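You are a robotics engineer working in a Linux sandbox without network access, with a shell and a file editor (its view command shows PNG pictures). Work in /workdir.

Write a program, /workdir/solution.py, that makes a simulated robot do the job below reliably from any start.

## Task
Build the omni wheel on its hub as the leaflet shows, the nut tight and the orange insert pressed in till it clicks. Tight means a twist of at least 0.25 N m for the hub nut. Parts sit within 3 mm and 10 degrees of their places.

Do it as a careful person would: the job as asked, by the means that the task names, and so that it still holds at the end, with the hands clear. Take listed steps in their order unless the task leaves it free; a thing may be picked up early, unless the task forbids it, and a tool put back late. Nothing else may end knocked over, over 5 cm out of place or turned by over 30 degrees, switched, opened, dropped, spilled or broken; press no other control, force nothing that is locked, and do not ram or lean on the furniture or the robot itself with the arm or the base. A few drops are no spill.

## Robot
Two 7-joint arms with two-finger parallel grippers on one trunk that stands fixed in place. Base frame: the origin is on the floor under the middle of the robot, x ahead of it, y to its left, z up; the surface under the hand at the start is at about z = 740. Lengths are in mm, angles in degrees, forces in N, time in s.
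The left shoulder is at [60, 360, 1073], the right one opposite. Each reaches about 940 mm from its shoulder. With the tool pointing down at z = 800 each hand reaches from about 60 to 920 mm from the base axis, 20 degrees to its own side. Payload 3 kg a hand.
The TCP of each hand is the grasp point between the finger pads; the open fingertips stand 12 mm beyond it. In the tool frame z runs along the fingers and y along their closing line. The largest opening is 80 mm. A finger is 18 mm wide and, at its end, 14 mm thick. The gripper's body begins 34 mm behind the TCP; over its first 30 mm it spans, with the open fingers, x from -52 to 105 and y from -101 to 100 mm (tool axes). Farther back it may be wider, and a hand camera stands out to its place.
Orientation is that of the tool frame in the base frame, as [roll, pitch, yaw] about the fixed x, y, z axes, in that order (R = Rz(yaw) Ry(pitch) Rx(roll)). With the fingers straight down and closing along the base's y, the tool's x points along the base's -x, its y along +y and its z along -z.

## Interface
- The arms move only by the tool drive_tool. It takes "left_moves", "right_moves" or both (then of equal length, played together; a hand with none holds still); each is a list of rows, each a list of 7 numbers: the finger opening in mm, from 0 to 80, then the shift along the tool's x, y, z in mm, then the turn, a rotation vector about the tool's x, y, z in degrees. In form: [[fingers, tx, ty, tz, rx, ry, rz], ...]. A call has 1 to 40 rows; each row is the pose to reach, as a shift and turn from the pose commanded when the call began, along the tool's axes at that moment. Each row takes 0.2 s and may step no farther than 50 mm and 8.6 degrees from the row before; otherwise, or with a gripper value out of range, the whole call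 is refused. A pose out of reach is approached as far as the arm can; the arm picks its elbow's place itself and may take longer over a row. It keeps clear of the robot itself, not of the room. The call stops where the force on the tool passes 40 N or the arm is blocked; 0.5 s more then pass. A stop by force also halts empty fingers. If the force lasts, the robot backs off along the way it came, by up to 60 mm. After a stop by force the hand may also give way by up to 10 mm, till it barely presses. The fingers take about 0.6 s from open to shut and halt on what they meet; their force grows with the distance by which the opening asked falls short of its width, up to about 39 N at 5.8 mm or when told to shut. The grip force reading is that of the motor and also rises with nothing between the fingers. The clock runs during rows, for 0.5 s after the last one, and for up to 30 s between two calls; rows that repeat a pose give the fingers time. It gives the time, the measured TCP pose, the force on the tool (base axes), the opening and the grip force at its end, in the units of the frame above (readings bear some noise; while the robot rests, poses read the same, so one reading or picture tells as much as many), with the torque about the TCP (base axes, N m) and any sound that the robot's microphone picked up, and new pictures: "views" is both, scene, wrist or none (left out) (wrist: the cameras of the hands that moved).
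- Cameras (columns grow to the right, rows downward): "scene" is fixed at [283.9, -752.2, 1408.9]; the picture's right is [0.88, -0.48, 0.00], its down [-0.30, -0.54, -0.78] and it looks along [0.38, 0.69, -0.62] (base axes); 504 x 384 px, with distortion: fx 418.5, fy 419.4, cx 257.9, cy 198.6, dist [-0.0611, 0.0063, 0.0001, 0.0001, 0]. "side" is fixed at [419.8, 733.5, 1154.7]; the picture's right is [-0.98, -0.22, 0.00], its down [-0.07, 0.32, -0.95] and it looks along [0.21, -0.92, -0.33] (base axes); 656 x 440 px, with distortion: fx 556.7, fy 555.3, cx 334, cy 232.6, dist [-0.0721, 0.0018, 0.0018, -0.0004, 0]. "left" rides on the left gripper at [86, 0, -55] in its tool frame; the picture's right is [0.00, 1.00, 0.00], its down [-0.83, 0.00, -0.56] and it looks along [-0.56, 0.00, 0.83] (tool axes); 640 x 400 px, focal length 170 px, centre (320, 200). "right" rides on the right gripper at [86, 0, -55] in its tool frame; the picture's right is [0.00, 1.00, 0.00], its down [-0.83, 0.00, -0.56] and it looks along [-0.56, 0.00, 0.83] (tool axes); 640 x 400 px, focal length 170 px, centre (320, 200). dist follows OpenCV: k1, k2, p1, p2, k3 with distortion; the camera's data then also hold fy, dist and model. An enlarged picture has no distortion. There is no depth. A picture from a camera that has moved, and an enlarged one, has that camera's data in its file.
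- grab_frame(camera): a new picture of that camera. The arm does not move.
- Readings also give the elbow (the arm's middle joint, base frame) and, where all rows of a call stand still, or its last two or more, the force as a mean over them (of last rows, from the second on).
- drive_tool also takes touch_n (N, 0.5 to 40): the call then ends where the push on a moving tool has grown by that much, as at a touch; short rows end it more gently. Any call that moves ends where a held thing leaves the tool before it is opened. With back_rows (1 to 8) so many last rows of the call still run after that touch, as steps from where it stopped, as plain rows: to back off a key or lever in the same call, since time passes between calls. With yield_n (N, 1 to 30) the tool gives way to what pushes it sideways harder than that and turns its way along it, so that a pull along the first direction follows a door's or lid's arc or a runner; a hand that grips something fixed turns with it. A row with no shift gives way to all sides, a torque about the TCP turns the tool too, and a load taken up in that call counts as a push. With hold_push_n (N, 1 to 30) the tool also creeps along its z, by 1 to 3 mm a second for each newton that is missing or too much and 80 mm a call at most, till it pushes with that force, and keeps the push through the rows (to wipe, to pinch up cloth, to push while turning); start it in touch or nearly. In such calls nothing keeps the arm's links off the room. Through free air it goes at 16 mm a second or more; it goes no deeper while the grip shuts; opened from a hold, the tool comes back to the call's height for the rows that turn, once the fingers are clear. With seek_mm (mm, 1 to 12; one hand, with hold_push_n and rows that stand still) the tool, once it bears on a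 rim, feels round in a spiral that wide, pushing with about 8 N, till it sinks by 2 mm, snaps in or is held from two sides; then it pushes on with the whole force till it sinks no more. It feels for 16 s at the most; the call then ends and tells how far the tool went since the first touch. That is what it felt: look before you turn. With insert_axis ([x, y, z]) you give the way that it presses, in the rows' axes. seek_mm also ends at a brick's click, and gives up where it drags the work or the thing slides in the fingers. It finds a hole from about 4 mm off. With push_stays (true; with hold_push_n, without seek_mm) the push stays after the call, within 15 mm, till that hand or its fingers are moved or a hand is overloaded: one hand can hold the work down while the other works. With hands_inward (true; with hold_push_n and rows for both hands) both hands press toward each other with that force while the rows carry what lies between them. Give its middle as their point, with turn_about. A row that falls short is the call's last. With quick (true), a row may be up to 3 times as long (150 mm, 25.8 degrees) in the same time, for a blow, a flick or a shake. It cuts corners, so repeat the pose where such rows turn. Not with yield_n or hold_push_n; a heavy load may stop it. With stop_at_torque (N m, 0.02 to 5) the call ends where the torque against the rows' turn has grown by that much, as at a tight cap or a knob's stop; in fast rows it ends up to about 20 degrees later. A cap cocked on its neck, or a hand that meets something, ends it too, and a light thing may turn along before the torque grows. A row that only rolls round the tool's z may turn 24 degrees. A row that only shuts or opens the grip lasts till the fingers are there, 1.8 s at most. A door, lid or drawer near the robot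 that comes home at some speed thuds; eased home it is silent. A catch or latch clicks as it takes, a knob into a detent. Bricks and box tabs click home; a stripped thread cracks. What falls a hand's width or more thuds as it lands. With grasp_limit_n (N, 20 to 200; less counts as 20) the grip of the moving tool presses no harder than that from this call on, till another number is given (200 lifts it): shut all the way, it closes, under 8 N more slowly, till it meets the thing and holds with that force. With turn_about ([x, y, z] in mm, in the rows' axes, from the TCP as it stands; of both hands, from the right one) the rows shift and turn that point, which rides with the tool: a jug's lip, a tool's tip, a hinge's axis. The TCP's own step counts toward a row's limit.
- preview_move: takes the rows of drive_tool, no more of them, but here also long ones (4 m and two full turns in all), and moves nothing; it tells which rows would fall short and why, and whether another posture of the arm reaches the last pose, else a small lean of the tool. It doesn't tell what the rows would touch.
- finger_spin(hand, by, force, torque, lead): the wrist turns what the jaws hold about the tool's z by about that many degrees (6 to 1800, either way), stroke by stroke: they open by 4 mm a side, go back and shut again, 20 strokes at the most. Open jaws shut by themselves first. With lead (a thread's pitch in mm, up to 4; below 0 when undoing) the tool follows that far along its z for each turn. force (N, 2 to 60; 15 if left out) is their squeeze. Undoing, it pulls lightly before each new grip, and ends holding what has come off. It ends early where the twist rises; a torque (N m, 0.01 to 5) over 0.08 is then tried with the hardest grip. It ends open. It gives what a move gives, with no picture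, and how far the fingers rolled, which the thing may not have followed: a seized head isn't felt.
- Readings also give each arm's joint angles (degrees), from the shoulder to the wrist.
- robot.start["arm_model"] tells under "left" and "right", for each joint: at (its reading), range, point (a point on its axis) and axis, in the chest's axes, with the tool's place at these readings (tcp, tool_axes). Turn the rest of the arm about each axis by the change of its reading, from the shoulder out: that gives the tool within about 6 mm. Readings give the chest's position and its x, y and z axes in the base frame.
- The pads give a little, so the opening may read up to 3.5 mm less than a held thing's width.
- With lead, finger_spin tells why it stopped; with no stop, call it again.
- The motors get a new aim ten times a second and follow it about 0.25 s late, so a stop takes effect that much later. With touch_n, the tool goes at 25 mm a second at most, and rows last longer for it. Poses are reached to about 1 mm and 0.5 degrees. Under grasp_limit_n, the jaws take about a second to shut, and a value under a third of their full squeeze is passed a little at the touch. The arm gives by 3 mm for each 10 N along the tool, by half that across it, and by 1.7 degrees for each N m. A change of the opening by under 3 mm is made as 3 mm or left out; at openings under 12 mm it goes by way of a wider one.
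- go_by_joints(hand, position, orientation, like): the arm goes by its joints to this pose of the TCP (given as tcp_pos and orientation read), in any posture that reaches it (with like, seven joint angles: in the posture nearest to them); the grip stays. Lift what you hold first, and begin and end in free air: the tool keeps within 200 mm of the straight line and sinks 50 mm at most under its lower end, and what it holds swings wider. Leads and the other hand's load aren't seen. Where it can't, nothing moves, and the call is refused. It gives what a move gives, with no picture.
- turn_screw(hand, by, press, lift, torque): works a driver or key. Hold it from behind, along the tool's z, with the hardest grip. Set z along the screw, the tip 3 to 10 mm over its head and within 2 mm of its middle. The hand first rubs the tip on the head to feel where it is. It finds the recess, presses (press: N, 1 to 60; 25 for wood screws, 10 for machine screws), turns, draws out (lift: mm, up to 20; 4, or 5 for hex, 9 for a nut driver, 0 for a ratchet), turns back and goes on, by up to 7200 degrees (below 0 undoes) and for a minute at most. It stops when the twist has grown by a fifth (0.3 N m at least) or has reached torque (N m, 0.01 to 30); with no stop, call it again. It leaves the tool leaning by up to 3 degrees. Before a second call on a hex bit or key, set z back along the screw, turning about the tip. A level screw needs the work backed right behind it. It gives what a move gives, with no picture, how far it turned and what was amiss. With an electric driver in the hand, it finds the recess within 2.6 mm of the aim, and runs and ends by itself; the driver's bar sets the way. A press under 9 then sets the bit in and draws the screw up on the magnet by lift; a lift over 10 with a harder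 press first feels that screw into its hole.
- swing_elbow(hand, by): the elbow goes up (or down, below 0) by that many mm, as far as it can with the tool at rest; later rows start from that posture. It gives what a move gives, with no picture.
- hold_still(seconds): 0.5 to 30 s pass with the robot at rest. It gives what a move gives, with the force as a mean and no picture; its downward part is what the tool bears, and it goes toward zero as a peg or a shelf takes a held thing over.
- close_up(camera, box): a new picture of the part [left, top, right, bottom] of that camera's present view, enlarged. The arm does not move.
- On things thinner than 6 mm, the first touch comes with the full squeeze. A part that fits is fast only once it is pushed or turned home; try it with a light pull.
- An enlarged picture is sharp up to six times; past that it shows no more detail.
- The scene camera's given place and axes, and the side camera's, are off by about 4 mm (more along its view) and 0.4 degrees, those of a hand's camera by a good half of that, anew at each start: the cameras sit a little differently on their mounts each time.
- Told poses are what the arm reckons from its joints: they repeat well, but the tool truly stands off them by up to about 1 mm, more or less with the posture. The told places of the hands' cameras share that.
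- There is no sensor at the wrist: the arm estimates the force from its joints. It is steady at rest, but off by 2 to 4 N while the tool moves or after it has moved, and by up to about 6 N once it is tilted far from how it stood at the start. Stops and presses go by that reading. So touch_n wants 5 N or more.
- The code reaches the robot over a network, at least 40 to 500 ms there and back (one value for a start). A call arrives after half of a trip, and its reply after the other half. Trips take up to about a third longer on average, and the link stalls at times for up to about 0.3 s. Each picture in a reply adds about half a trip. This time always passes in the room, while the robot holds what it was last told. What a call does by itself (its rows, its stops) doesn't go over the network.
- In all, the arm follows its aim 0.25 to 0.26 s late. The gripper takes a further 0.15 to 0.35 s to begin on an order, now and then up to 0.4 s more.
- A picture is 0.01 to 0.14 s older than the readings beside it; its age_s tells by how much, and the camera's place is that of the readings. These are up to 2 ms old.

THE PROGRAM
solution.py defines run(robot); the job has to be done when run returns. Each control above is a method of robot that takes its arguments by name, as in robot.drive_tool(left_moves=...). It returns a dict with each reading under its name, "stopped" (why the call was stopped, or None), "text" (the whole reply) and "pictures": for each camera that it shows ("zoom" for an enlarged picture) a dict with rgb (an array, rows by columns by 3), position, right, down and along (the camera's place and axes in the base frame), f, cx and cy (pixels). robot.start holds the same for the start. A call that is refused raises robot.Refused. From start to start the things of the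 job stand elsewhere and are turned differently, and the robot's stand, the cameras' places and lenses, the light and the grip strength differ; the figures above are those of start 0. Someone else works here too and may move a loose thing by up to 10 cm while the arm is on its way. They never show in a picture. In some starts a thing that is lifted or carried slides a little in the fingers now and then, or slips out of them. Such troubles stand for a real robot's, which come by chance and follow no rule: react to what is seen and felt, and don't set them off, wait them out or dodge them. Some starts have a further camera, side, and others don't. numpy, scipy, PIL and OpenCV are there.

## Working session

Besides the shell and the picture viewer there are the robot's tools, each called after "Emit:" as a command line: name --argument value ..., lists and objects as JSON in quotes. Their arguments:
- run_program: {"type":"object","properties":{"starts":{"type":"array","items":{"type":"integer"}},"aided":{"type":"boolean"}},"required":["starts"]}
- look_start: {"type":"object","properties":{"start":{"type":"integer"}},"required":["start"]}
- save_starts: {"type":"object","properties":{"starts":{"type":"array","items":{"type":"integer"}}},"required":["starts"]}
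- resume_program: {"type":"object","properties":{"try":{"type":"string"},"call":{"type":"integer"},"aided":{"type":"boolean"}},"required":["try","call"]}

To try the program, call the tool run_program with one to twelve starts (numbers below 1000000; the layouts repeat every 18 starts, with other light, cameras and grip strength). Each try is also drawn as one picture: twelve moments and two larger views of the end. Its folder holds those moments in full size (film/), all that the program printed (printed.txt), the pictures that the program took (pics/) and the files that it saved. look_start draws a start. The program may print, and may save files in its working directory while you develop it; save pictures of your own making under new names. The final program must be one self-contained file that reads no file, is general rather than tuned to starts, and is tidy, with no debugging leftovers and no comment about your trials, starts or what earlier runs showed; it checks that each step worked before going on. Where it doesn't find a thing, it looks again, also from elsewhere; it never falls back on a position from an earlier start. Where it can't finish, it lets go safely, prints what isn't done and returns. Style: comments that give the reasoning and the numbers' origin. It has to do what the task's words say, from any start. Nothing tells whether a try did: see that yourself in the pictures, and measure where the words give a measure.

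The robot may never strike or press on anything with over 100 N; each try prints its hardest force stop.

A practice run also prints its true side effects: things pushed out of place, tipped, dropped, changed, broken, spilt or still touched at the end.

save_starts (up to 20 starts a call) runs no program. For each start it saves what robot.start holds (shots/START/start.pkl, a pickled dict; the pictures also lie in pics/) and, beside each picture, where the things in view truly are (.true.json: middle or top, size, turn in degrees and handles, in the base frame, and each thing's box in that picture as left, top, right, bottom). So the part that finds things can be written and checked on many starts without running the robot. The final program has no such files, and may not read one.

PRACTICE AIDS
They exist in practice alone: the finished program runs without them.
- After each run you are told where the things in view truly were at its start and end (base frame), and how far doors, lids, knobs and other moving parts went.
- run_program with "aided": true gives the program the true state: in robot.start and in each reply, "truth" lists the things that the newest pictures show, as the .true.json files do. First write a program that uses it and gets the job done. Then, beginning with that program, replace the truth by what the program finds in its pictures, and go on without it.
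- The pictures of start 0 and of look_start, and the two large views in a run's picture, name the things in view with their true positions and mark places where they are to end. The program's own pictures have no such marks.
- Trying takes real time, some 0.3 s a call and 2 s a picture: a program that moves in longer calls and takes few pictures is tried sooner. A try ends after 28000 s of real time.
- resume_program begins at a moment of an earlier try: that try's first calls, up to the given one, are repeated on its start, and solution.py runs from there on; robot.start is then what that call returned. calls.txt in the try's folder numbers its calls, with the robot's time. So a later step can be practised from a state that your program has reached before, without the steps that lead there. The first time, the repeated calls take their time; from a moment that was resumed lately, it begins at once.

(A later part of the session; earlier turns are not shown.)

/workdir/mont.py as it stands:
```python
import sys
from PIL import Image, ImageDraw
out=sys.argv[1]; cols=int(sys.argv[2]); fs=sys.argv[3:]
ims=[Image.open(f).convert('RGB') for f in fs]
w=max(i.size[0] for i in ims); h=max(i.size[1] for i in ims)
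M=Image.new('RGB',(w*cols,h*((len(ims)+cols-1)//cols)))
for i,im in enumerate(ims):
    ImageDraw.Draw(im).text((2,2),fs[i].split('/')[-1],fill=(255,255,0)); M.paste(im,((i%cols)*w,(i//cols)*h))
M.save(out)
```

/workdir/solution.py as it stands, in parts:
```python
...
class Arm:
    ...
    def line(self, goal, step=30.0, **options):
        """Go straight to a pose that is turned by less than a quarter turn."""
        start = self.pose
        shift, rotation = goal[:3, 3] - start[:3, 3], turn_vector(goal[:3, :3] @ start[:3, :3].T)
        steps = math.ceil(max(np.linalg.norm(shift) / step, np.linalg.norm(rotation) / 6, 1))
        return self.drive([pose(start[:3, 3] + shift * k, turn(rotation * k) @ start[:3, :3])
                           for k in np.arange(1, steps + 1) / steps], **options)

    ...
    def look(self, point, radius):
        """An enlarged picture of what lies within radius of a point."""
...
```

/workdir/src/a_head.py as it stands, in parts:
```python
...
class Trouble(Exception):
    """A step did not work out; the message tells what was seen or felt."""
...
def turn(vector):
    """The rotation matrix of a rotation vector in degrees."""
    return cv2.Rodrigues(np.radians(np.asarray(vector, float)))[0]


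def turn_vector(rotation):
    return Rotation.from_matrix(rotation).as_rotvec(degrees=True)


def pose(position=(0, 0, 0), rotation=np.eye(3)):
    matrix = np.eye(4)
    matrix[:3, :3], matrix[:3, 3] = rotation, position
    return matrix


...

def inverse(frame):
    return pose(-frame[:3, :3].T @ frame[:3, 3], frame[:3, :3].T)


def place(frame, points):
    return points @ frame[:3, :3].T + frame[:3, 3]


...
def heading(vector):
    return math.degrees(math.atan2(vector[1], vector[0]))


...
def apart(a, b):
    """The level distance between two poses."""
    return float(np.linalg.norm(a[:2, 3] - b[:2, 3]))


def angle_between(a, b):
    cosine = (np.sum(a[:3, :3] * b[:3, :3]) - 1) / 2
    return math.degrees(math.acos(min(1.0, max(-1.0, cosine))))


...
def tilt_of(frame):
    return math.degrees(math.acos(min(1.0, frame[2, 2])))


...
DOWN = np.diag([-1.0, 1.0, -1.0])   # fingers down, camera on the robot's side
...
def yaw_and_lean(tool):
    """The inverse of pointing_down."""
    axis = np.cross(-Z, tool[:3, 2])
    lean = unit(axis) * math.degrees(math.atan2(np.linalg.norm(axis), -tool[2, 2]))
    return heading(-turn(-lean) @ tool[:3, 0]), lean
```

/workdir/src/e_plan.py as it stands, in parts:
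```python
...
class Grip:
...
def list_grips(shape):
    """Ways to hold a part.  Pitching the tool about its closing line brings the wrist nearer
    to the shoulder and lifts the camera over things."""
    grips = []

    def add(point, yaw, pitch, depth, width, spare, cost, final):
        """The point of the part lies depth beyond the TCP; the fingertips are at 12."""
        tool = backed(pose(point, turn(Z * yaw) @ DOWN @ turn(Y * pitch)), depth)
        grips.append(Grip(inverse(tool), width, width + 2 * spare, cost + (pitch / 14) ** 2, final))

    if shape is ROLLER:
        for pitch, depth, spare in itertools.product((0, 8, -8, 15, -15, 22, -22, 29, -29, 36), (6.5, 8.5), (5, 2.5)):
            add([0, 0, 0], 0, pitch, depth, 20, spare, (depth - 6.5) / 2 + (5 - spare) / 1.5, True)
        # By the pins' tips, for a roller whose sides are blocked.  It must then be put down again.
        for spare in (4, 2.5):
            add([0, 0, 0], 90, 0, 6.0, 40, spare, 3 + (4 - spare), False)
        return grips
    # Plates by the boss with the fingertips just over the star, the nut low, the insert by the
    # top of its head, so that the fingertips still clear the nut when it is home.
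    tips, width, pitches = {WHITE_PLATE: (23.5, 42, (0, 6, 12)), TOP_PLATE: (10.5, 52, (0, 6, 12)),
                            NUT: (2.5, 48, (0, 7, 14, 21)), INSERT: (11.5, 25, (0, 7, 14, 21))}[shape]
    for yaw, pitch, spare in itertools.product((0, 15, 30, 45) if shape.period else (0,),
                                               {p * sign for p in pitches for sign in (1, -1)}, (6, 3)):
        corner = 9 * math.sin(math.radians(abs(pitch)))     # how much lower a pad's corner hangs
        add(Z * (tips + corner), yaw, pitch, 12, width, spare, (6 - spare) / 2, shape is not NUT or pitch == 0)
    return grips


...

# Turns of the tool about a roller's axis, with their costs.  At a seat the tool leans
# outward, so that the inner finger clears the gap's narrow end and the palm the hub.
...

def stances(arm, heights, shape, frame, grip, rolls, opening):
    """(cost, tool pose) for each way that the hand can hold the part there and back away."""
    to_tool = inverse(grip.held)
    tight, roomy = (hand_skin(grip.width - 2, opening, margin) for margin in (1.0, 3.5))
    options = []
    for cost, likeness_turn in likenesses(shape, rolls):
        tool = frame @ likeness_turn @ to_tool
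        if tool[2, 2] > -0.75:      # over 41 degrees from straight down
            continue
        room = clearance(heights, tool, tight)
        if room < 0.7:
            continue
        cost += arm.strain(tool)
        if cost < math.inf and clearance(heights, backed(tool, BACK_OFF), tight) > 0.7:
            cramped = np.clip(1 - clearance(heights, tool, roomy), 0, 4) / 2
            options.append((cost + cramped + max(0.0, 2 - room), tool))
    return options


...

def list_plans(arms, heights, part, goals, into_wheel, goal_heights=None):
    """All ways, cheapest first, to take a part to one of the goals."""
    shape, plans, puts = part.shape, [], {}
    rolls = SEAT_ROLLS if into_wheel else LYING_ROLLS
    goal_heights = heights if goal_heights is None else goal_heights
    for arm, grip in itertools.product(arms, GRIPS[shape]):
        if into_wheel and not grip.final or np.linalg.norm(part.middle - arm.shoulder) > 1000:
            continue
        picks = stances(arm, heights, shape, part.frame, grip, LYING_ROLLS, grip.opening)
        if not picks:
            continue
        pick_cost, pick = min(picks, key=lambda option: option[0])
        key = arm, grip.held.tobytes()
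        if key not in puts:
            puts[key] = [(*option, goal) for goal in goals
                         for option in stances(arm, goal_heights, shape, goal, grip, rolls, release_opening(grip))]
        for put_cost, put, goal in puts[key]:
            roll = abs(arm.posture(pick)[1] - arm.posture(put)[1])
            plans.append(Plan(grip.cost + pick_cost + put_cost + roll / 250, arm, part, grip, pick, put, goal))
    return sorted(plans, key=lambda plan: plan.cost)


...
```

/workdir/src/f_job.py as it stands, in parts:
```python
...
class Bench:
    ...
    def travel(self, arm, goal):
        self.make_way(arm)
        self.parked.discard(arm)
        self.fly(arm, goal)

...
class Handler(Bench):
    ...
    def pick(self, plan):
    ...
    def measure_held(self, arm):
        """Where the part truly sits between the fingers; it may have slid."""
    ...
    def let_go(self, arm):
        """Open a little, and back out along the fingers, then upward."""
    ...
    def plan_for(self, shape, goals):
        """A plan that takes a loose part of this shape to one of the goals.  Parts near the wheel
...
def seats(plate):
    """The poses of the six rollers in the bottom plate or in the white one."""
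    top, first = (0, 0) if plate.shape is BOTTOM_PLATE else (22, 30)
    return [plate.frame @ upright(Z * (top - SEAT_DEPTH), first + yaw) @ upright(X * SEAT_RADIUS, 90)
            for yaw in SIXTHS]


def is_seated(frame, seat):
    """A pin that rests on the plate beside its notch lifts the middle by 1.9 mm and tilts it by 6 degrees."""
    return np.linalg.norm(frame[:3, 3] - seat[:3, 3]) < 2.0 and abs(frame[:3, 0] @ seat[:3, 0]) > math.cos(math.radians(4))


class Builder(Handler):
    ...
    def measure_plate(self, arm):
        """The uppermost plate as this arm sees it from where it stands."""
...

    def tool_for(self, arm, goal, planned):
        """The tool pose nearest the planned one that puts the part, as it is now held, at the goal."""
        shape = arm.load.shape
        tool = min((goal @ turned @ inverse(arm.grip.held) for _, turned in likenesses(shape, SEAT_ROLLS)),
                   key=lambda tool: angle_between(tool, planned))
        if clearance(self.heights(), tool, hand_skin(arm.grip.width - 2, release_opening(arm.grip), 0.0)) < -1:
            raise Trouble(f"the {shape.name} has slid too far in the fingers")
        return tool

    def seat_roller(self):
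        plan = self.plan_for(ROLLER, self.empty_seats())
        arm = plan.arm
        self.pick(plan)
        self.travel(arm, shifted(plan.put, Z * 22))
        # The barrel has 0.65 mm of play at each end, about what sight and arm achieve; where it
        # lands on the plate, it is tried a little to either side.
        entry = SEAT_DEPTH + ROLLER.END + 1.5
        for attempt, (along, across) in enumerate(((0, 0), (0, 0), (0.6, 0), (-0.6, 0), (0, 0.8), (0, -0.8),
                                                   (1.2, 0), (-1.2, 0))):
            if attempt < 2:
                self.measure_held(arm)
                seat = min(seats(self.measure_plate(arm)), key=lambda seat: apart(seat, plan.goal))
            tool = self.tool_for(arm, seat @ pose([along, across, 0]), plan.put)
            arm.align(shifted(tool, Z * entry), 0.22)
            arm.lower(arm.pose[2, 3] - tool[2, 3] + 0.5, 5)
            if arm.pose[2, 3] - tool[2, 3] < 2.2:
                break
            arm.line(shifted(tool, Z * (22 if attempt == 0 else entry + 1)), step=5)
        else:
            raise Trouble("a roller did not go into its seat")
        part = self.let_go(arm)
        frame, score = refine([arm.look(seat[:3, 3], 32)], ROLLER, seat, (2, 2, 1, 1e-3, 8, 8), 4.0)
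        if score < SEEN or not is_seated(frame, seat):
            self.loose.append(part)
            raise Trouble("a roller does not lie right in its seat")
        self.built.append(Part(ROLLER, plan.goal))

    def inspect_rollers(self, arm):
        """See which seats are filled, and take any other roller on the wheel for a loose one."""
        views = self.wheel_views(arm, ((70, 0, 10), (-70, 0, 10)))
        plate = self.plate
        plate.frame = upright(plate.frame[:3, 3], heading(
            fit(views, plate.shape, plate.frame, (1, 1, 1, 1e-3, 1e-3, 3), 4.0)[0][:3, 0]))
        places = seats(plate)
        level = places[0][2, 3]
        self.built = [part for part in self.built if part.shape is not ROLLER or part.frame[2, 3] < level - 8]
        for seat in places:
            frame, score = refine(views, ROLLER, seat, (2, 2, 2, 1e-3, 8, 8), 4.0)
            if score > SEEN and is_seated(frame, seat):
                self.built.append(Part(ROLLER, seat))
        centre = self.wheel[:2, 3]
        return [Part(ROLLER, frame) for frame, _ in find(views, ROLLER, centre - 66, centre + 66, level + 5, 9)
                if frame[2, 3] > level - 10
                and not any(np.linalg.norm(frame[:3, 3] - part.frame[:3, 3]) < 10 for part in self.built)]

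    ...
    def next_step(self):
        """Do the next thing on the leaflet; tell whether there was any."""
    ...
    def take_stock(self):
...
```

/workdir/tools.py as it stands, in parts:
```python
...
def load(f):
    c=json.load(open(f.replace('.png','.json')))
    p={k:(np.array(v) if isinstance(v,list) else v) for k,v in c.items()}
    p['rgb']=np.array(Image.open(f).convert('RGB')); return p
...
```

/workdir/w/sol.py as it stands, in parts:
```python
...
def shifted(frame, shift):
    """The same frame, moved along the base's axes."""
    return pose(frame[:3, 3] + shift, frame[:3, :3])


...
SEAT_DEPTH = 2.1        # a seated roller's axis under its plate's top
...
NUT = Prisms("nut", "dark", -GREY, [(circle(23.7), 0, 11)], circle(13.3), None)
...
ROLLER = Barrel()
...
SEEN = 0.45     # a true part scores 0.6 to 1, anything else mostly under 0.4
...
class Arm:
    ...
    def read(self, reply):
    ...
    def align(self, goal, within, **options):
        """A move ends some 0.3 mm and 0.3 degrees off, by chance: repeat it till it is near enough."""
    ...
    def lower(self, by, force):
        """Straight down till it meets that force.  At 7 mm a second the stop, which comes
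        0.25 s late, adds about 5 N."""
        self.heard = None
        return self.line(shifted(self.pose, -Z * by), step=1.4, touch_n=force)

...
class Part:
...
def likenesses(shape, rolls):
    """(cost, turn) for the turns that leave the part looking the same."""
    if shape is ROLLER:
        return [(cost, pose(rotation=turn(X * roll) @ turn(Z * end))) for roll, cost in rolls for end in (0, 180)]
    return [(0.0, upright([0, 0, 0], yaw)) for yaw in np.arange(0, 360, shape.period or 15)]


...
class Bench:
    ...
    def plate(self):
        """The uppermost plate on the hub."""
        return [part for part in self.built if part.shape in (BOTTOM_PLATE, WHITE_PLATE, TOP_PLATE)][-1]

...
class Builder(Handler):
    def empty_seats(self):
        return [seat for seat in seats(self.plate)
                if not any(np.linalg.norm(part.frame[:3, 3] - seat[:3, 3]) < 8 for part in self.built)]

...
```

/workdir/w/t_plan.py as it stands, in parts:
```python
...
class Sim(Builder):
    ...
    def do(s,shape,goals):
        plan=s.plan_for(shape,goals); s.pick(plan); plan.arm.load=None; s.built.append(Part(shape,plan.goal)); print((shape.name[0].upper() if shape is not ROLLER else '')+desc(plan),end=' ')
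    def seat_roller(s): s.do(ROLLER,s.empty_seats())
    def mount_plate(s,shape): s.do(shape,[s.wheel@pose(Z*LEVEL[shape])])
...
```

```bash
cd /workdir && python - <<'EOF'
import re
p='src/e_plan.py'; s=open(p).read()
a=s.index("    if shape is ROLLER:\n        for pitch, depth, spare"); b=s.index("    # Plates by the boss")
s=s[:a]+'''    if shape is ROLLER:
        # By the end faces, with the fingertips 0.8 mm over the pins: closing squares and centres
        # it along its axis, where it has least play, and at its seat the fingers stay over the plate.
        for spare in (3.5, 2):
            add(Z * (ROLLER.PIN + 0.8), 90, 0, 12, 30, spare, (3.5 - spare), True)
        # Across the barrel, for one whose ends are blocked.  It must then be put down again.
        for pitch, spare in itertools.product((0, 10, -10, 20, -20, 30, -30), (5, 2.5)):
            add([0, 0, 0], 0, pitch, 7.5, 20, spare, (5 - spare) / 1.5, False)
        return grips
'''+s[b:]
a=s.index("# Turns of the tool about a roller's axis"); b=s.index("def stances")
s=s[:a]+'''# Turns of the tool about a roller's axis, with their costs.  At a seat, a lean of 15 degrees
# brings a fingertip's corner onto the plate just as the pins are half in their notches.
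LYING_ROLLS = [(roll, (roll / 12) ** 2) for roll in (0, 7, -7, 14, -14, 22, -22, 30, -30)]
SEAT_ROLLS = [(roll, (roll / 6) ** 2) for roll in (0, 4, -4, 8, -8, 12, -12)]


'''+s[b:]
s=s.replace("def list_plans(arms, heights, part, goals, into_wheel, goal_heights=None):","def list_plans(arms, heights, part, goals, into_wheel):")
s=s.replace("    goal_heights = heights if goal_heights is None else goal_heights\n","").replace("stances(arm, goal_heights,","stances(arm, heights,")
open(p,'w').write(s)
p='w/t_plan.py'; s=open(p).read()
s=s.replace("def seat_roller(s): s.do(ROLLER,s.empty_seats())","def seat_roller(s): s.do(ROLLER,[shifted(x,Z*3.5) for x in s.empty_seats()]); s.built[-1].frame=shifted(s.built[-1].frame,-Z*3.5)")
open(p,'w').write(s)
EOF
cd w && (python t_plan.py 0 1 2 3 4 5 6 7 8 > o1.txt & python t_plan.py 9 10 11 12 13 14 15 16 17 > o2.txt; wait; cat o1.txt o2.txt)
```

```text
0: r0.0 r0.1 r0.2 r1.6 r0.2 r0.5 [aside insert [813. -63.] r2.0 ] Wl0.2 l0.0 r0.0 r0.0 l0.1 r0.0 r0.1 Tr0.0 Nr0.0 Ir0.1 t 12
1: l0.0 r0.0 r0.0 l0.1 r0.1 r0.3 Wl0.0 l1.9 r0.1 l0.1 r0.9 r0.7 TROUBLE no grip takes a roller to the wheel [('top plate', array([ 767., -163.])), ('roller', array([849., 297.])), ('nut', array([492., -68.]))] [array([51.7 ,  0.05])]
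t 7
2: l1.1 l0.7 r0.7 r0.7 r0.9 r0.8 [aside roller [798.  -6.] r5.7 nf] Wl0.1 r0.4 r0.0 l1.0 l0.0 r0.7 r5.2 Tr0.1 Nr0.0 Ir3.1 t 12
3: r0.0 r3.2 l0.7 r0.7 r0.7 l1.0 [aside roller [798.   1.] l3.6 nf] Wl0.1 r0.4 l0.9 r0.1 l0.1 r0.3 l0.5 Tr0.1 Nl0.0 Ir0.3 t 12
4: l1.4 l0.7 l0.8 l0.8 r0.7 l1.3 [aside roller [817.  93.] l4.0 ] Wl0.1 r0.0 l0.1 l0.7 l0.8 r2.1 l8.1 Tr0.3 Nl0.0 Il0.1 t 17
5: r0.8 l0.7 l0.7 l0.8 r0.9 l0.9 [aside roller [796.  50.] l3.4 nf] [aside insert [799. -26.] r1.8 ] Wl0.0 l0.0 r0.0 l0.2 r0.1 r0.2 r0.6 Tr0.1 Nr0.0 Il0.1 t 14
6: l0.0 l0.8 l0.7 r0.7 l0.7 l0.9 [aside roller [798. -73.] r0.7 nf] Wl0.1 r0.0 r0.0 r0.4 l0.1 l0.1 r0.1 Tr0.1 [aside nut [596.  66.] r1.4 nf] Nr0.0 Ir0.0 t 17
7: r0.7 l0.8 r1.5 r1.6 l1.6 r1.5 [aside roller [818. -67.] r4.6 nf] [aside insert [ 808. -130.] r0.5 ] Wl0.2 l1.4 l0.7 r0.7 r1.0 r1.2 [aside roller [ 827. -196.] r2.2 nf] r0.3 Tr0.0 Nr0.0 Ir0.1 t 22
8: r0.1 l0.8 r3.7 r0.7 l0.9 r2.9 Wl0.2 r0.7 r0.7 l0.7 r1.0 r1.2 [aside insert [ 503. -234.] l0.0 ] r0.0 Tr0.0 Nr0.0 Ir0.1 t 26
9: r0.0 r0.1 r0.1 l0.1 l0.1 r0.1 Wl0.0 r0.1 l0.2 l0.0 r0.1 r0.0 l0.2 Tr0.0 Nl0.0 Ir3.8 t 12
10: l2.2 l2.3 l2.2 r2.2 l6.1 [aside roller [680. 334.] l0.0 ] [aside roller [ 522. -236.] l0.0 nf] [aside roller [ 713. -105.] r0.1 nf] [aside roller [ 737. -298.] r0.0 ] [aside roller [ 677. -289.] r0.0 ] [aside nut [519.  15.] r0.0 ] [aside white plate [828. 172.] l0.9 ] [aside top plate [ 823. -154.] r0.7 ] [aside insert [614.  84.] l0.1 ] TROUBLE no grip takes a roller to the wheel [('roller', array([838.,  42.])), ('roller', array([854., -19.])), ('roller', array([560., 212.]))] [array([ 44.86, -25.71])]
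t 40
11: r1.4 r1.5 r1.4 l1.6 l1.4 l1.4 [aside roller [793. -37.] r2.3 nf] Wl0.0 l1.1 l0.7 l0.7 l0.8 r0.8 [aside insert [712. -93.] r0.2 ] TROUBLE no grip takes a roller to the wheel [('top plate', array([ 756., -227.])), ('roller', array([813.,  29.])), ('nut', array([523.,  57.]))] [array([ 25.73, -44.85])]
t 16
12: r0.0 l0.1 l0.1 r0.0 l0.4 l0.1 [aside nut [823.  18.] l3.6 nf] Wl0.1 l0.0 l0.0 r0.1 l0.1 l0.0 r0.2 Tr0.2 Nl0.0 Ir0.1 t 13
13: l0.1 l2.6 l0.0 l0.1 r0.2 l0.3 Wl0.0 l0.0 l0.7 l1.5 l1.5 r7.4 l0.2 Tr0.1 Nl2.2 Ir0.0 t 13
14: l0.0 r0.0 l0.1 l0.2 l0.8 r0.9 [aside nut [797.  54.] l1.6 nf] [aside insert [800. 135.] l0.3 ] Wl0.1 l0.7 r0.7 l0.8 l0.8 r0.8 [aside roller [834. 232.] l0.9 nf] l0.1 Tr0.2 Nl0.0 Il0.1 t 18
15: l0.9 l3.1 l1.8 l1.4 l1.5 r1.6 [aside roller [793.  99.] l1.0 nf] [aside nut [608. 148.] l0.0 ] Wl0.1 l0.8 l0.7 l0.7 r0.8 r1.0 [aside roller [754. 212.] l0.5 nf] l0.3 Tr0.2 Nl0.0 Il0.1 t 28
16: l0.0 l0.7 l0.8 l0.8 l0.8 l0.8 [aside roller [811.  61.] l4.5 nf] Wl0.0 r0.0 l0.1 l0.2 l0.3 r1.4 l0.5 Tr0.2 Nl0.0 Il0.0 t 17
17: l2.2 r0.0 l0.1 l0.0 r0.0 l0.4 [aside insert [814.  54.] l4.0 ] Wl0.0 l0.1 r0.0 l0.1 l0.0 r0.3 r0.4 Tr0.1 Nl0.0 Il0.1 t 15
```

```bash
cd /workdir && python - <<'EOF'
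p='src/f_job.py'; s=open(p).read()
a=s.index("    def tool_for(self, arm, goal, planned):"); b=s.index("    def inspect_rollers")
s=s[:a]+'''    def tool_for(self, arm, goal, planned):
        """The tool pose that puts the part, as it is now held, at the goal.  Of the turns that
        leave the part looking the same, the one nearest to the planned pose is taken."""
        shape, tool = arm.load.shape, goal @ inverse(arm.grip.held)
        options = [goal @ turned @ inverse(goal) @ tool for _, turned in likenesses(shape, ((0, 0),))]
        if shape is ROLLER or shape is NUT:     # round things may be turned freely about their axis
            axis = goal[:3, 0] if shape is ROLLER else goal[:3, 2]
            rest = [axis * (axis @ turn_vector(planned[:3, :3] @ option[:3, :3].T)) for option in options]
            options = [turned_about(option, goal[:3, 3], by) for option, by in zip(options, rest)]
        return min(options, key=lambda option: angle_between(option, planned))

    def seat_roller(self):
        plan = self.plan_for(ROLLER, [shifted(seat, Z * 3.5) for seat in self.empty_seats()])
        arm = plan.arm
        self.pick(plan)
        self.travel(arm, shifted(plan.put, Z * 22))
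        # The barrel has 0.65 mm of play at each end, about what sight and arm achieve; where it
        # lands on the plate, it is tried a little to either side.
        for attempt, (along, across) in enumerate(((0, 0), (0, 0), (0.6, 0), (-0.6, 0), (0, 0.8), (0, -0.8),
                                                   (1.2, 0), (-1.2, 0))):
            if attempt < 2:
                self.measure_held(arm)
                seat = min(seats(self.measure_plate(arm)), key=lambda seat: apart(seat, plan.goal))
            tool = self.tool_for(arm, seat @ pose([along, across, 0]), plan.put)
            # The fingertips stop just over the plate, and the roller falls the last millimetre.
            tips = place(tool, np.array(list(itertools.product((-9, 9), (-29, 29), (12,)))))[:, 2].min()
            tool = shifted(tool, Z * max(0.5, seat[2, 3] + SEAT_DEPTH + 0.6 - tips))
            entry = seat[2, 3] + SEAT_DEPTH + ROLLER.END + 1.5 - (tool @ arm.grip.held)[2, 3]
            arm.align(shifted(tool, Z * entry), 0.22)
            arm.lower(arm.pose[2, 3] - tool[2, 3], 5)
            if (arm.pose @ arm.grip.held)[2, 3] < seat[2, 3] + SEAT_DEPTH + 0.8:
                break
            arm.line(shifted(tool, Z * (22 if attempt == 0 else entry + 1)), step=5)
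        else:
            raise Trouble("a roller did not go into its seat")
        part = self.let_go(arm)
        frame, score = refine([arm.look(seat[:3, 3], 32)], ROLLER, seat, (2, 2, 1, 1e-3, 8, 8), 4.0)
        if score < SEEN or not is_seated(frame, seat):
            self.loose.append(part)
            raise Trouble("a roller does not lie right in its seat")
        self.built.append(Part(ROLLER, shifted(plan.goal, -Z * 3.5)))

'''+s[b:]
open(p,'w').write(s)
p='src/a_head.py'; s=open(p).read()
s=s.replace('''def inverse(frame):''','''def turned_about(frame, point, vector):
    return pose(point, turn(vector)) @ shifted(frame, -point)


def inverse(frame):''')
open(p,'w').write(s)
EOF
cat > w/z_dev.py <<'EOF'


# ======== DEV LOGGING ========
np.set_printoptions(precision=2, suppress=True, linewidth=170)
_LOG = open("log.txt", "w")
_T = [0.0, 0]
def log(*a):
    print(f"[{_T[1]:4d} {_T[0]:6.1f}]", *a, file=_LOG, flush=True)
def P(f):
    return f"{f[:3,3]} h{heading(f[:3,0]):.1f} t{tilt_of(f):.1f}"
def D(a, b):
    d = inverse(b) @ a
    return f"{d[:3,3]}{turn_vector(d[:3,:3])}"
class _Spy:
    def __init__(s, r): s._r = r
    def __getattr__(s, n):
        f = getattr(s._r, n)
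        if n in ("start", "Refused"): return f
        def g(**k):
            _T[1] += 1
            r = f(**k)
            _T[0] = r.get("time", _T[0])
            if r.get("stopped") or r.get("heard"): log("   !", n, r.get("stopped"), r.get("heard"), r.get("left_ft_force"), r.get("right_ft_force"))
            if n == "preview_move" and "every row is in reach" not in r["text"]: log("   preview:", r["text"][:160])
            if n == "finger_spin": log("   spin", r.get("fingers rolled"), r.get("strokes"))
            return r
        return g
def _wrap(cls, name, after=None, before=None):
    f = getattr(cls, name)
    def g(s, *a, **k):
        if before: before(s, *a, **k)
        r = f(s, *a, **k)
        if after: after(s, r, *a, **k)
        return r
    setattr(cls, name, g)
_refine = refine
_QUIET = [False]
def refine(views, shape, frame, leeway, reach=6.0):
    r = _refine(views, shape, frame, leeway, reach)
    if not _QUIET[0]: log(f"   fit {shape.name} {r[1]:.2f} {P(r[0])} d{D(r[0], frame)}")
    return r
_find = find
def find(*a):
    _QUIET[0] = True
    r = _find(*a)
    _QUIET[0] = False
    log("   find", a[1].name, [(f[:3, 3].round().astype(int).tolist(), round(float(s), 2)) for f, s in r])
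    return r
_wrap(Handler, "pick", before=lambda s, p: log(f"PICK {p.part.shape.name} {p.arm.side} c{p.cost:.1f} w{p.grip.width} o{p.grip.opening} {P(p.part.frame)} -> {p.goal[:3,3]} lean {yaw_and_lean(p.pick)[1][:2]} {yaw_and_lean(p.put)[1][:2]} yaw {yaw_and_lean(p.pick)[0]:.0f} {yaw_and_lean(p.put)[0]:.0f}"),
      after=lambda s, r, p: log(f"   got w{p.arm.width} held {p.arm.grip.held[:3,3]}"))
_wrap(Handler, "measure_held", after=lambda s, r, arm: log(f"   held {arm.grip.held[:3,3]} {turn_vector(arm.grip.held[:3,:3] @ DOWN)}"))
_wrap(Arm, "lower", after=lambda s, r, by, force: log(f"   lowered by {by:.1f} f{force}: {s.pose[:3,3]}"), before=lambda s, by, force: log(f"   from {s.pose[:3,3]}"))
_wrap(Arm, "align", after=lambda s, r, goal, within, **k: log(f"   aligned {D(s.pose, goal)}"))
_wrap(Bench, "calibrate", after=lambda s, r, v: log("wheel", P(s.wheel), [D(a.mount, np.eye(4)) for a in s.arms]))
_wrap(Bench, "survey", after=lambda s, r: log("survey", len(s.loose), "leaflet", s.leaflet_foot))
_wrap(Handler, "set_down", after=lambda s, r, arm: log("set down", P(s.loose[-1].frame)))
_Trouble_init = Trouble.__init__
def _ti(s, *a):
    log("TROUBLE", *a)
    _Trouble_init(s, *a)
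Trouble.__init__ = _ti
_run = run
def run(robot):
    try:
        _run(_Spy(robot))
    finally:
        print("calls", _T[1], "time", _T[0])
EOF
cat > build.sh <<'EOF'
#!/bin/bash
# build.sh [dev] [extra file]
cd /workdir; cat src/*.py > solution.py
[ "$1" = dev ] && cat w/z_dev.py >> solution.py
[ -n "$2" ] && cat "$2" >> solution.py
python -c "import ast;ast.parse(open('/workdir/solution.py').read())"; wc -l solution.py
EOF
chmod +x build.sh; sed -i 's/for _ in range(10):\n        try/XX/' src/f_job.py
cat > w/x_few.py <<'EOF'
def _run(robot):
    b = Builder(robot)
    b.take_stock()
    try:
        for _ in range(7): b.next_step()
    except Trouble as e:
        print(e)
EOF
./build.sh dev w/x_few.py
```

```text
1512 solution.py
```

Emit:
run_program --starts '[0]'

```text
start 0: the program ran to its end; ended at 303 s after 190 calls; force stops 0; side effects: none; picture: runs/016_start0/film.png
truly, at the start (base frame, mm): white middle plate middle [757.0, 72.0, 755.0], turned 104.0 degrees; blue top plate middle [766.0, -336.0, 749.0], turned -170.0 degrees; red roller middle [810.0, -124.0, 750.0], turned 154.0 degrees; red roller middle [638.0, 201.0, 750.0], turned -120.0 degrees; red roller middle [486.0, -174.0, 750.0], turned 107.0 degrees; red roller middle [595.0, -51.0, 750.0], turned -11.0 degrees; red roller middle [553.0, -44.0, 750.0], turned -81.0 degrees; red roller middle [540.0, -134.0, 750.0], turned -12.0 degrees; red roller middle [380.0, -25.0, 750.0], turned 75.0 degrees; red roller middle [752.0, -190.0, 750.0], turned 132.0 degrees; red roller middle [453.0, -9.0, 750.0], turned 72.0 degrees; red roller middle [551.0, -303.0, 750.0], turned -10.0 degrees; red roller middle [588.0, -130.0, 750.0], turned -15.0 degrees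; red roller middle [446.0, -345.0, 750.0], turned -56.0 degrees; hub nut middle [518.0, -298.0, 745.0], turned -81.0 degrees; orange hub insert middle [813.0, -63.0, 749.0], turned -60.0 degrees
truly, at the end (base frame, mm): white middle plate middle [691.0, -90.0, 788.0], turned 90.0 degrees; blue top plate middle [766.0, -336.0, 749.0], turned -170.0 degrees; red roller middle [691.0, -142.0, 770.0], turned 90.0 degrees; red roller middle [638.0, 201.0, 750.0], turned -120.0 degrees; red roller middle [486.0, -174.0, 750.0], turned 107.0 degrees; red roller middle [646.0, -64.0, 770.0], turned -30.0 degrees; red roller middle [690.0, -38.0, 770.0], turned -90.0 degrees; red roller middle [735.0, -64.0, 770.0], turned -150.0 degrees; red roller middle [380.0, -25.0, 750.0], turned 75.0 degrees; red roller middle [735.0, -116.0, 770.0], turned 150.0 degrees; red roller middle [453.0, -9.0, 750.0], turned 72.0 degrees; red roller middle [551.0, -303.0, 750.0], turned -10.0 degrees; red roller middle [645.0, -115.0, 770.0], turned 30.0 degrees; red roller middle [446.0, -345.0, 750.0], turned -56.0 degrees; hub nut middle [518.0, -298.0, 745.0], turned -81.0 degrees; orange hub insert middle [492.0, 52.0, 749.0], turned -60.0 degrees
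calls 190 time 302.9
```

```bash
cd /workdir && cut -c1-200 runs/016_start0/log.txt
```

```text
[  26   38.5]    find bottom plate [([688, -89, 776], 0.74), ([764, -335, 756], 0.63)]
[  43   77.6] wheel [691.35 -90.03 773.18] h30.0 t0.0 ['[ 1.11 -0.01  0.63][ 0.09  0.24 -0.15]', '[-0.64  1.04  3.24][ 0.07 -0.1   0.16]']
[  43   77.6]    find roller [([640, 201, 749], 0.99), ([540, -134, 750], 0.99), ([589, -130, 750], 0.99), ([551, -303, 751], 0.98), ([752, -190, 751], 0.98), ([486, -174, 750], 0.96), ([446, -345, 75
[  43   77.6]    find white plate [([758, 71, 741], 0.85)]
[  43   77.6]    find top plate [([766, -336, 741], 0.93), ([690, -90, 765], 0.57)]
[  43   77.6]    find nut [([518, -297, 741], 0.9)]
[  43   77.6]    find insert [([814, -64, 740], 0.95)]
[  43   77.6] survey 16 leaflet 845.5028274215063
[  44   77.6] PICK roller left c0.1 w30 o37.0 [595.73 -50.99 750.81] h80.6 t7.4 -> [646.59 -64.15 774.58] lean [ 7.37 -0.95] [0. 0.] yaw -9 -30
[  46   94.6]    fit roller 1.00 [597.14 -51.46 749.3 ] h79.6 t0.3 d[-0.43 -1.48 -1.46][-0.09  7.25 -1.09]
[  49   97.9]    aligned [-0.1  0.3 -0.1][-0.33  0.16  0.09]
[  51  101.3]    got w28.9 held [ 0.49  0.   15.  ]
[  53  103.5]    fit roller 0.90 [646.37 -63.52 795.39] h-120.8 t0.4 d[-1.21  0.35  0.08][ 0.   -0.37 -0.23]
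[  53  103.5]    held [ 0.13  1.21 14.91] [ 0.11  0.11 90.64]
[  54  103.5]    fit bottom plate 0.71 [692.69 -90.14 772.63] h30.0 t0.1 d[ 1.1  -0.77 -0.55][0.08 0.06 0.05]
[  55  104.8]    aligned [0.13 0.17 0.98][-0.21 -0.1   0.06]
[  55  104.8]    from [647.4 -65.2 796.3]
[  56  107.0]    lowered by 10.3 f5: [647.8 -64.7 787. ]
[  59  109.7]    fit roller 1.00 [648.04 -63.97 770.29] h-120.0 t0.1 d[-0.36 -0.05 -0.34][-0.   -0.03 -0.01]
[  60  109.7] PICK roller left c0.2 w30 o37.0 [ 588.91 -129.91  750.11] h75.6 t0.5 -> [ 646.58 -115.89  774.58] lean [-0.5   0.13] [ 0. -0.] yaw 166 -150
[  63  117.2]    fit roller 1.00 [ 590.07 -130.87  749.2 ] h75.5 t0.1 d[-0.64 -1.37 -0.92][ 0.   -0.64 -0.07]
[  65  119.5]    aligned [ 0.35  0.39 -0.2 ][ 0.08  0.11 -0.35]
[  67  122.8]    got w28.9 held [-0.36  0.   15.3 ]
[  69  125.9]    fit roller 0.68 [ 646.66 -116.1   794.27] h118.3 t2.0 d[-1.65  0.65 -0.62][-0.   -1.99 -1.78]
[  69  125.9]    held [-1.01  1.65 15.92] [ 1.42 -1.59 91.62]
[  70  125.9]    fit bottom plate 0.77 [691.95 -90.79 772.81] h30.0 t0.2 d[ 0.13 -0.96 -0.37][ 0.06 -0.2  -0.  ]
[  72  127.8]    aligned [0.09 0.2  0.44][-0.15 -0.17 -0.16]
[  72  127.8]    from [ 647.1 -114.4  797.7]
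[  73  130.0]    lowered by 10.8 f5: [ 647.1 -114.2  788. ]
[  76  132.7]    fit roller 0.53 [ 647.19 -116.03  770.19] h-59.6 t0.2 d[-0.53  0.31 -0.33][-0.   -0.15  0.35]
[  79  139.5] PICK roller right c0.0 w30 o37.0 [ 751.82 -190.21  750.84] h42.2 t1.3 -> [ 736.13 -115.87  774.58] lean [-0.86  0.98] [ 0. -0.] yaw 132 150
[  81  145.4]    fit roller 1.00 [ 751.62 -189.9   750.74] h42.1 t0.0 d[ 0.06  0.36 -0.1 ][ 0.   -1.31 -0.09]
[  84  148.8]    aligned [ 0.75 -0.1  -0.26][-0.   -0.08 -0.16]
[  86  152.3]    got w28.9 held [ 0.32  0.   14.27]
[  88  154.6]    fit roller 0.90 [ 737.32 -116.    796.65] h59.5 t1.2 d[0.9  0.19 0.32][ 0.   -0.76 -0.04]
[  88  154.6]    held [ 0.14 -0.9  13.95] [ 0.19 -0.85 90.2 ]
[  89  154.6]    fit bottom plate 0.71 [690.49 -89.68 773.71] h29.5 t0.1 d[-0.57  0.73  0.53][ 0.01 -0.08 -0.51]
[  95  159.6]    aligned [0.24 0.08 0.25][-0.21 -0.19 -0.4 ]
[  95  159.6]    from [ 734.7 -116.7  797.1]
[  96  161.8]    lowered by 10.5 f5: [ 734.7 -116.9  786.8]
[  99  164.6]    fit roller 1.00 [ 734.82 -115.98  771.31] h59.6 t0.0 d[-0.16  0.16 -0.33][-0.    0.08  0.12]
[ 100  164.6] PICK roller right c1.6 w30 o37.0 [ 810.5  -123.9   750.44] h62.9 t1.0 -> [ 690.9  -141.73  774.58] lean [ -5.5  -12.91] [ 0. -0.] yaw 153 89
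[ 102  167.0]    fit roller 1.00 [ 809.91 -124.13  750.65] h63.6 t0.0 d[-0.47  0.43  0.21][-0.    0.98  0.68]
[ 105  170.6]    aligned [ 0.12 -0.28  0.28][ 0.01 -0.1  -0.08]
[ 107  174.0]    got w28.9 held [-0.16  0.   14.56]
[ 109  177.6]    fit roller 1.00 [ 690.38 -141.38  796.27] h-0.8 t0.7 d[-0.25  0.53 -0.17][ 0.   -0.41 -0.45]
[ 109  177.6]    held [-0.69  0.25 14.73] [ 0.24 -0.55 90.15]
[ 110  177.6]    fit bottom plate 0.65 [690.51 -89.76 773.81] h29.5 t0.0 d[-0.6   0.64  0.63][-0.04 -0.03 -0.  ]
[ 116  182.6]    aligned [ 0.04 -0.28 -0.21][ 0.06 -0.3   0.24]
[ 116  182.6]    from [ 690.7 -142.2  798.4]
[ 117  185.0]    lowered by 11.5 f5: [ 690.9 -142.3  787.2]
[ 120  187.9]    fit roller 1.00 [ 690.78 -141.59  771.14] h0.1 t0.1 d[ 0.72 -0.12 -0.58][0.   0.12 0.64]
[ 121  187.9] PICK roller right c0.0 w30 o37.0 [554.41 -43.62 750.92] h6.3 t5.4 -> [691.81 -38.33 774.58] lean [-0.72  5.32] [ 0. -0.] yaw 96 89
[ 123  190.7]    fit roller 1.00 [553.37 -43.02 750.79] h7.2 t0.5 d[-0.96  0.72 -0.22][ 0.06 -4.87  0.89]
[ 125  193.6]    aligned [0.6  0.31 0.09][ 0.2  -0.03  0.12]
[ 127  197.0]    got w28.9 held [-0.57  0.   14.11]
[ 129  199.4]    fit roller 0.90 [691.75 -35.89 796.16] h-0.3 t0.6 d[-0.1   1.01 -0.85][-0.   -0.07 -0.34]
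[ 129  199.4]    held [-1.58  0.1  14.95] [-0.15 -0.43 90.22]
[ 130  199.4]    fit bottom plate 0.69 [690.45 -89.4  773.93] h29.6 t0.1 d[-0.47  0.99  0.75][-0.05  0.03  0.12]
[ 131  200.5]    aligned [-0.19  0.04 -0.83][-0.03 -0.3   0.34]
[ 131  200.5]    from [690.9 -39.1 799.3]
[ 132  202.9]    lowered by 12.1 f5: [690.9 -39.1 786.6]
[ 135  205.7]    fit roller 0.51 [691.02 -37.72 771.65] h179.6 t0.1 d[-0.22  0.01 -0.12][ 0.   -0.02 -0.06]
[ 136  205.7] PICK roller right c0.5 w30 o37.0 [ 540.15 -133.95  750.28] h78.4 t1.3 -> [736.3  -64.48 774.58] lean [-1.29  0.2 ] [ 0. -0.] yaw 168 30
[ 138  209.9]    fit roller 1.00 [ 539.56 -133.94  750.45] h78.2 t0.1 d[-0.12  0.58  0.16][ 0.   -1.3  -0.17]
[ 140  212.3]    aligned [0.26 0.42 0.05][ 0.   -0.06  0.32]
[ 142  215.7]    got w28.9 held [ 0.31  0.   15.05]
[ 145  222.5]    fit roller 0.87 [736.52 -64.23 796.24] h-60.2 t1.9 d[-0.65  0.87 -0.51][ 0.01 -2.14  0.42]
[ 145  222.5]    held [-0.56  0.64 15.56] [ 1.73 -1.63 89.74]
[ 146  222.5]    fit bottom plate 0.68 [690.62 -89.32 773.97] h29.7 t0.1 d[-0.28  0.98  0.79][-0.    0.08  0.05]
[ 151  226.7]    aligned [0.14 0.27 0.29][0.24 0.08 0.32]
[ 151  226.7]    from [735.4 -64.9 798.8]
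[ 152  228.9]    lowered by 11.0 f5: [735.7 -64.8 788.6]
[ 155  232.1]    fit roller 0.57 [735.86 -63.46 771.53] h119.4 t0.1 d[ 0.08 -0.41 -0.26][ 0.   -0.05 -0.29]
[ 156  232.1] PICK insert right c2.5 w25 o37 [814.41 -63.55 739.73] h-4.1 t0.0 -> [532.   -44.   739.88] lean [ -1.01 -13.96] [-12.12  -7.  ] yaw 176 120
[ 159  240.0]    fit insert 0.75 [813.08 -63.66 739.57] h-0.2 t0.0 d[-1.31 -0.21 -0.17][0.  0.  3.9]
[ 161  242.6]    aligned [-0.54  0.46  1.32][-0.09 -0.1  -0.02]
[ 163  245.6]    got w23.8 held [-3.89  0.   25.24]
[ 164  249.6]    from [488.8  51.2 782.4]
[ 165  253.0]    lowered by 19.5 f6: [489.1  51.7 764.5]
[ 167  256.2] set down [491.52  51.75 739.88] h-179.9 t0.0
[ 173  274.5]    fit bottom plate 0.75 [692.24 -90.71 773.08] h29.6 t0.2 d[ 0.43 -1.03 -0.1 ][-0.05 -0.25 -0.05]
[ 173  274.5] PICK white plate left c0.2 w42 o54 [757.76  71.44 741.  ] h44.2 t0.0 -> [691.35 -90.03 773.18] lean [ 1.47 -5.82] [-0.04 -6.  ] yaw -166 180
[ 175  277.9]    fit white plate 0.94 [758.84  70.44 739.63] h44.2 t0.0 d[ 0.08 -1.47 -1.38][-0.   -0.    0.02]
[ 179  282.1]    aligned [ 0.09 -0.56  0.43][ 0.1  -0.2   0.04]
[ 181  286.0]    got w41.2 held [-2.31 -0.   36.74]
[ 183  289.0]    fit white plate 0.81 [692.28 -91.02 829.38] h149.7 t0.5 d[-0.27  0.4  -0.15][-0.23  0.02 -0.02]
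[ 183  289.0]    held [-2.29  0.48 36.89] [-1.18 -5.93 29.95]
[ 184  290.1]    aligned [ 0.23  0.13 -0.17][-0.19  0.14 -0.18]
[ 184  290.1]    from [690.9 -90.1 860.8]
[ 186  298.6]    lowered by 51.8 f6: [690.5 -90.3 809.4]
[ 190  302.9]    fit white plate 0.83 [692.56 -90.73 772.62] h29.8 t0.2 d[ 0.27 -0.18 -0.47][ 0.05 -0.21  0.17]
```

View /workdir/runs/016_start0/film.png

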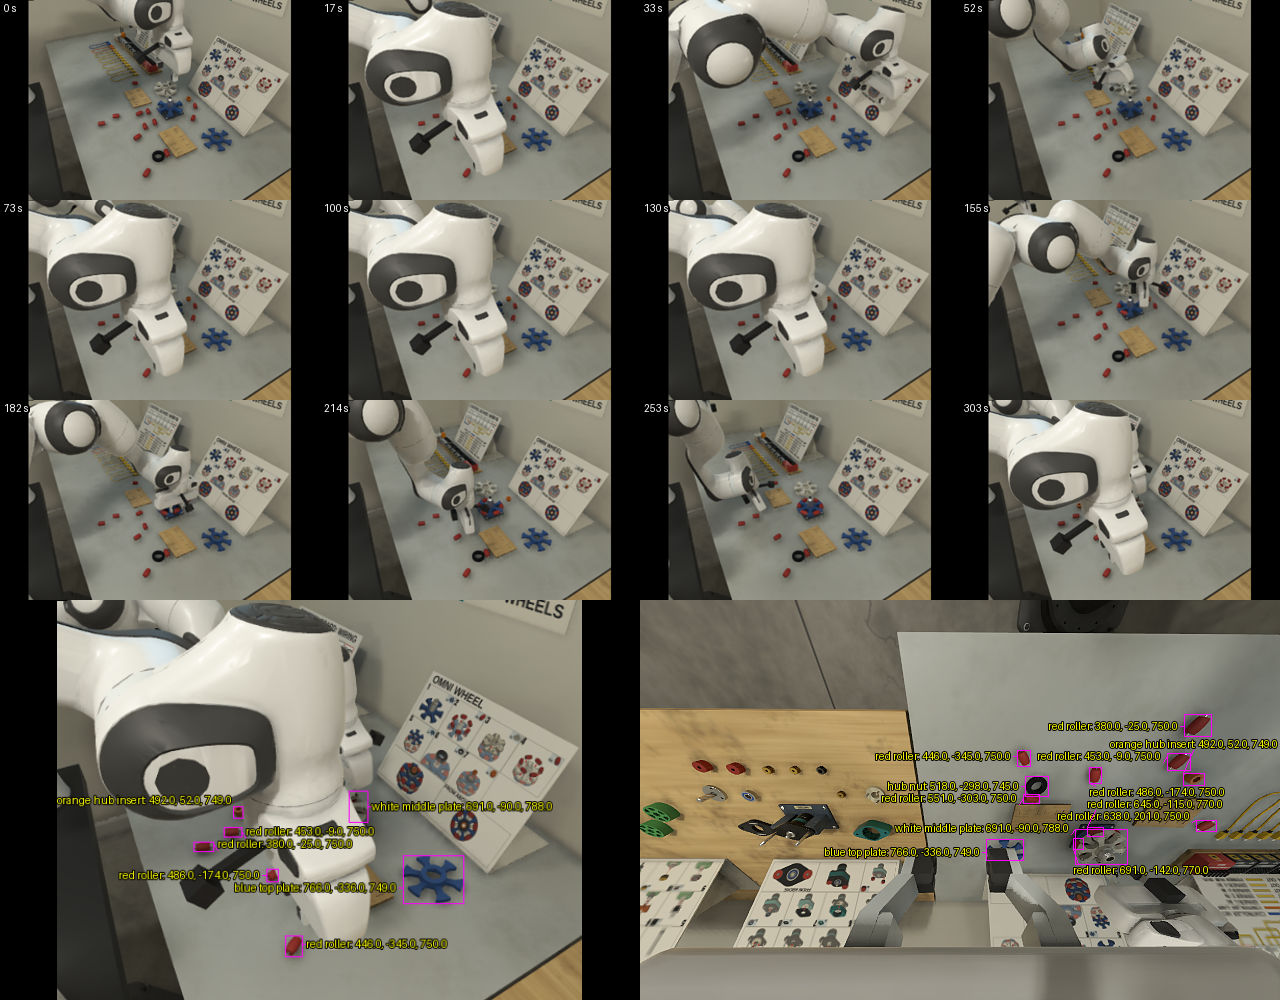

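```bash
cd /workdir && ls runs/016_start0/pics | head -80 | tr '\n' ' '; grep -n close_up runs/016_start0/calls.txt | sed -n 20,60p | cut -c1-60 | tr '\n' ';'; cat w/mont.py
```

```text
000_left.json 000_left.png 000_right.json 000_right.png 000_scene.json 000_scene.png 000_side.json 000_side.png 004_zoom.json 004_zoom.png 006_zoom.json 006_zoom.png 009_zoom.json 009_zoom.png 011_zoom.json 011_zoom.png 014_zoom.json 014_zoom.png 016_zoom.json 016_zoom.png 020_zoom.json 020_zoom.png 023_zoom.json 023_zoom.png 025_zoom.json 025_zoom.png 028_zoom.json 028_zoom.png 030_zoom.json 030_zoom.png 033_zoom.json 033_zoom.png 036_zoom.json 036_zoom.png 038_zoom.json 038_zoom.png 041_zoom.json 041_zoom.png 043_zoom.json 043_zoom.png 048_zoom.json 048_zoom.png 050_zoom.json 050_zoom.png 053_zoom.json 053_zoom.png 055_zoom.json 055_zoom.png 060_zoom.json 060_zoom.png 068_zoom.json 068_zoom.png 069_zoom.json 069_zoom.png 075_zoom.json 075_zoom.png 080_zoom.json 080_zoom.png 087_zoom.json 087_zoom.png 088_zoom.json 088_zoom.png 095_zoom.json 095_zoom.png 101_zoom.json 101_zoom.png 110_zoom.json 110_zoom.png 111_zoom.json 111_zoom.png 122_zoom.json 122_zoom.png 125_zoom.json 125_zoom.png 133_zoom.json 133_zoom.png 134_zoom.json 134_zoom.png 145_zoom.json 145_zoom.png 43:43 77.6 s close_up;46:46 94.7 s close_up;53:53 103.6 s close_up;54:54 103.8 s close_up;59:59 109.8 s close_up;63:63 117.2 s close_up;69:69 126.0 s close_up;70:70 126.1 s close_up;76:76 132.8 s close_up;81:81 145.5 s close_up;88:88 154.7 s close_up;89:89 154.8 s close_up;99:99 164.7 s close_up;102:102 167.3 s close_up;109:109 177.7 s close_up;110:110 177.8 s close_up;120:120 188.0 s close_up;123:123 191.0 s close_up;129:129 199.5 s close_up;130:130 199.6 s close_up;135:135 205.8 s close_up;138:138 210.0 s close_up;145:145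 222.6 s close_up;146:146 222.7 s close_up;155:155 232.2 s close_up;159:159 240.1 s close_up;173:173 274.6 s close_up;175:175 278.0 s close_up;183:183 289.1 s close_up;190:190 302.9 s close_up;cat: w/mont.py: No such file or directory
```

```bash
cd /workdir && ls runs/016_start0/pics/*zoom.png | wc -l; F=($(ls runs/016_start0/pics/*zoom.png)); python mont.py w/m.png 3 ${F[21]} ${F[25]} ${F[41]} ${F[26]} ${F[27]} ${F[43]} && echo ok
```

```text
49
ok
```

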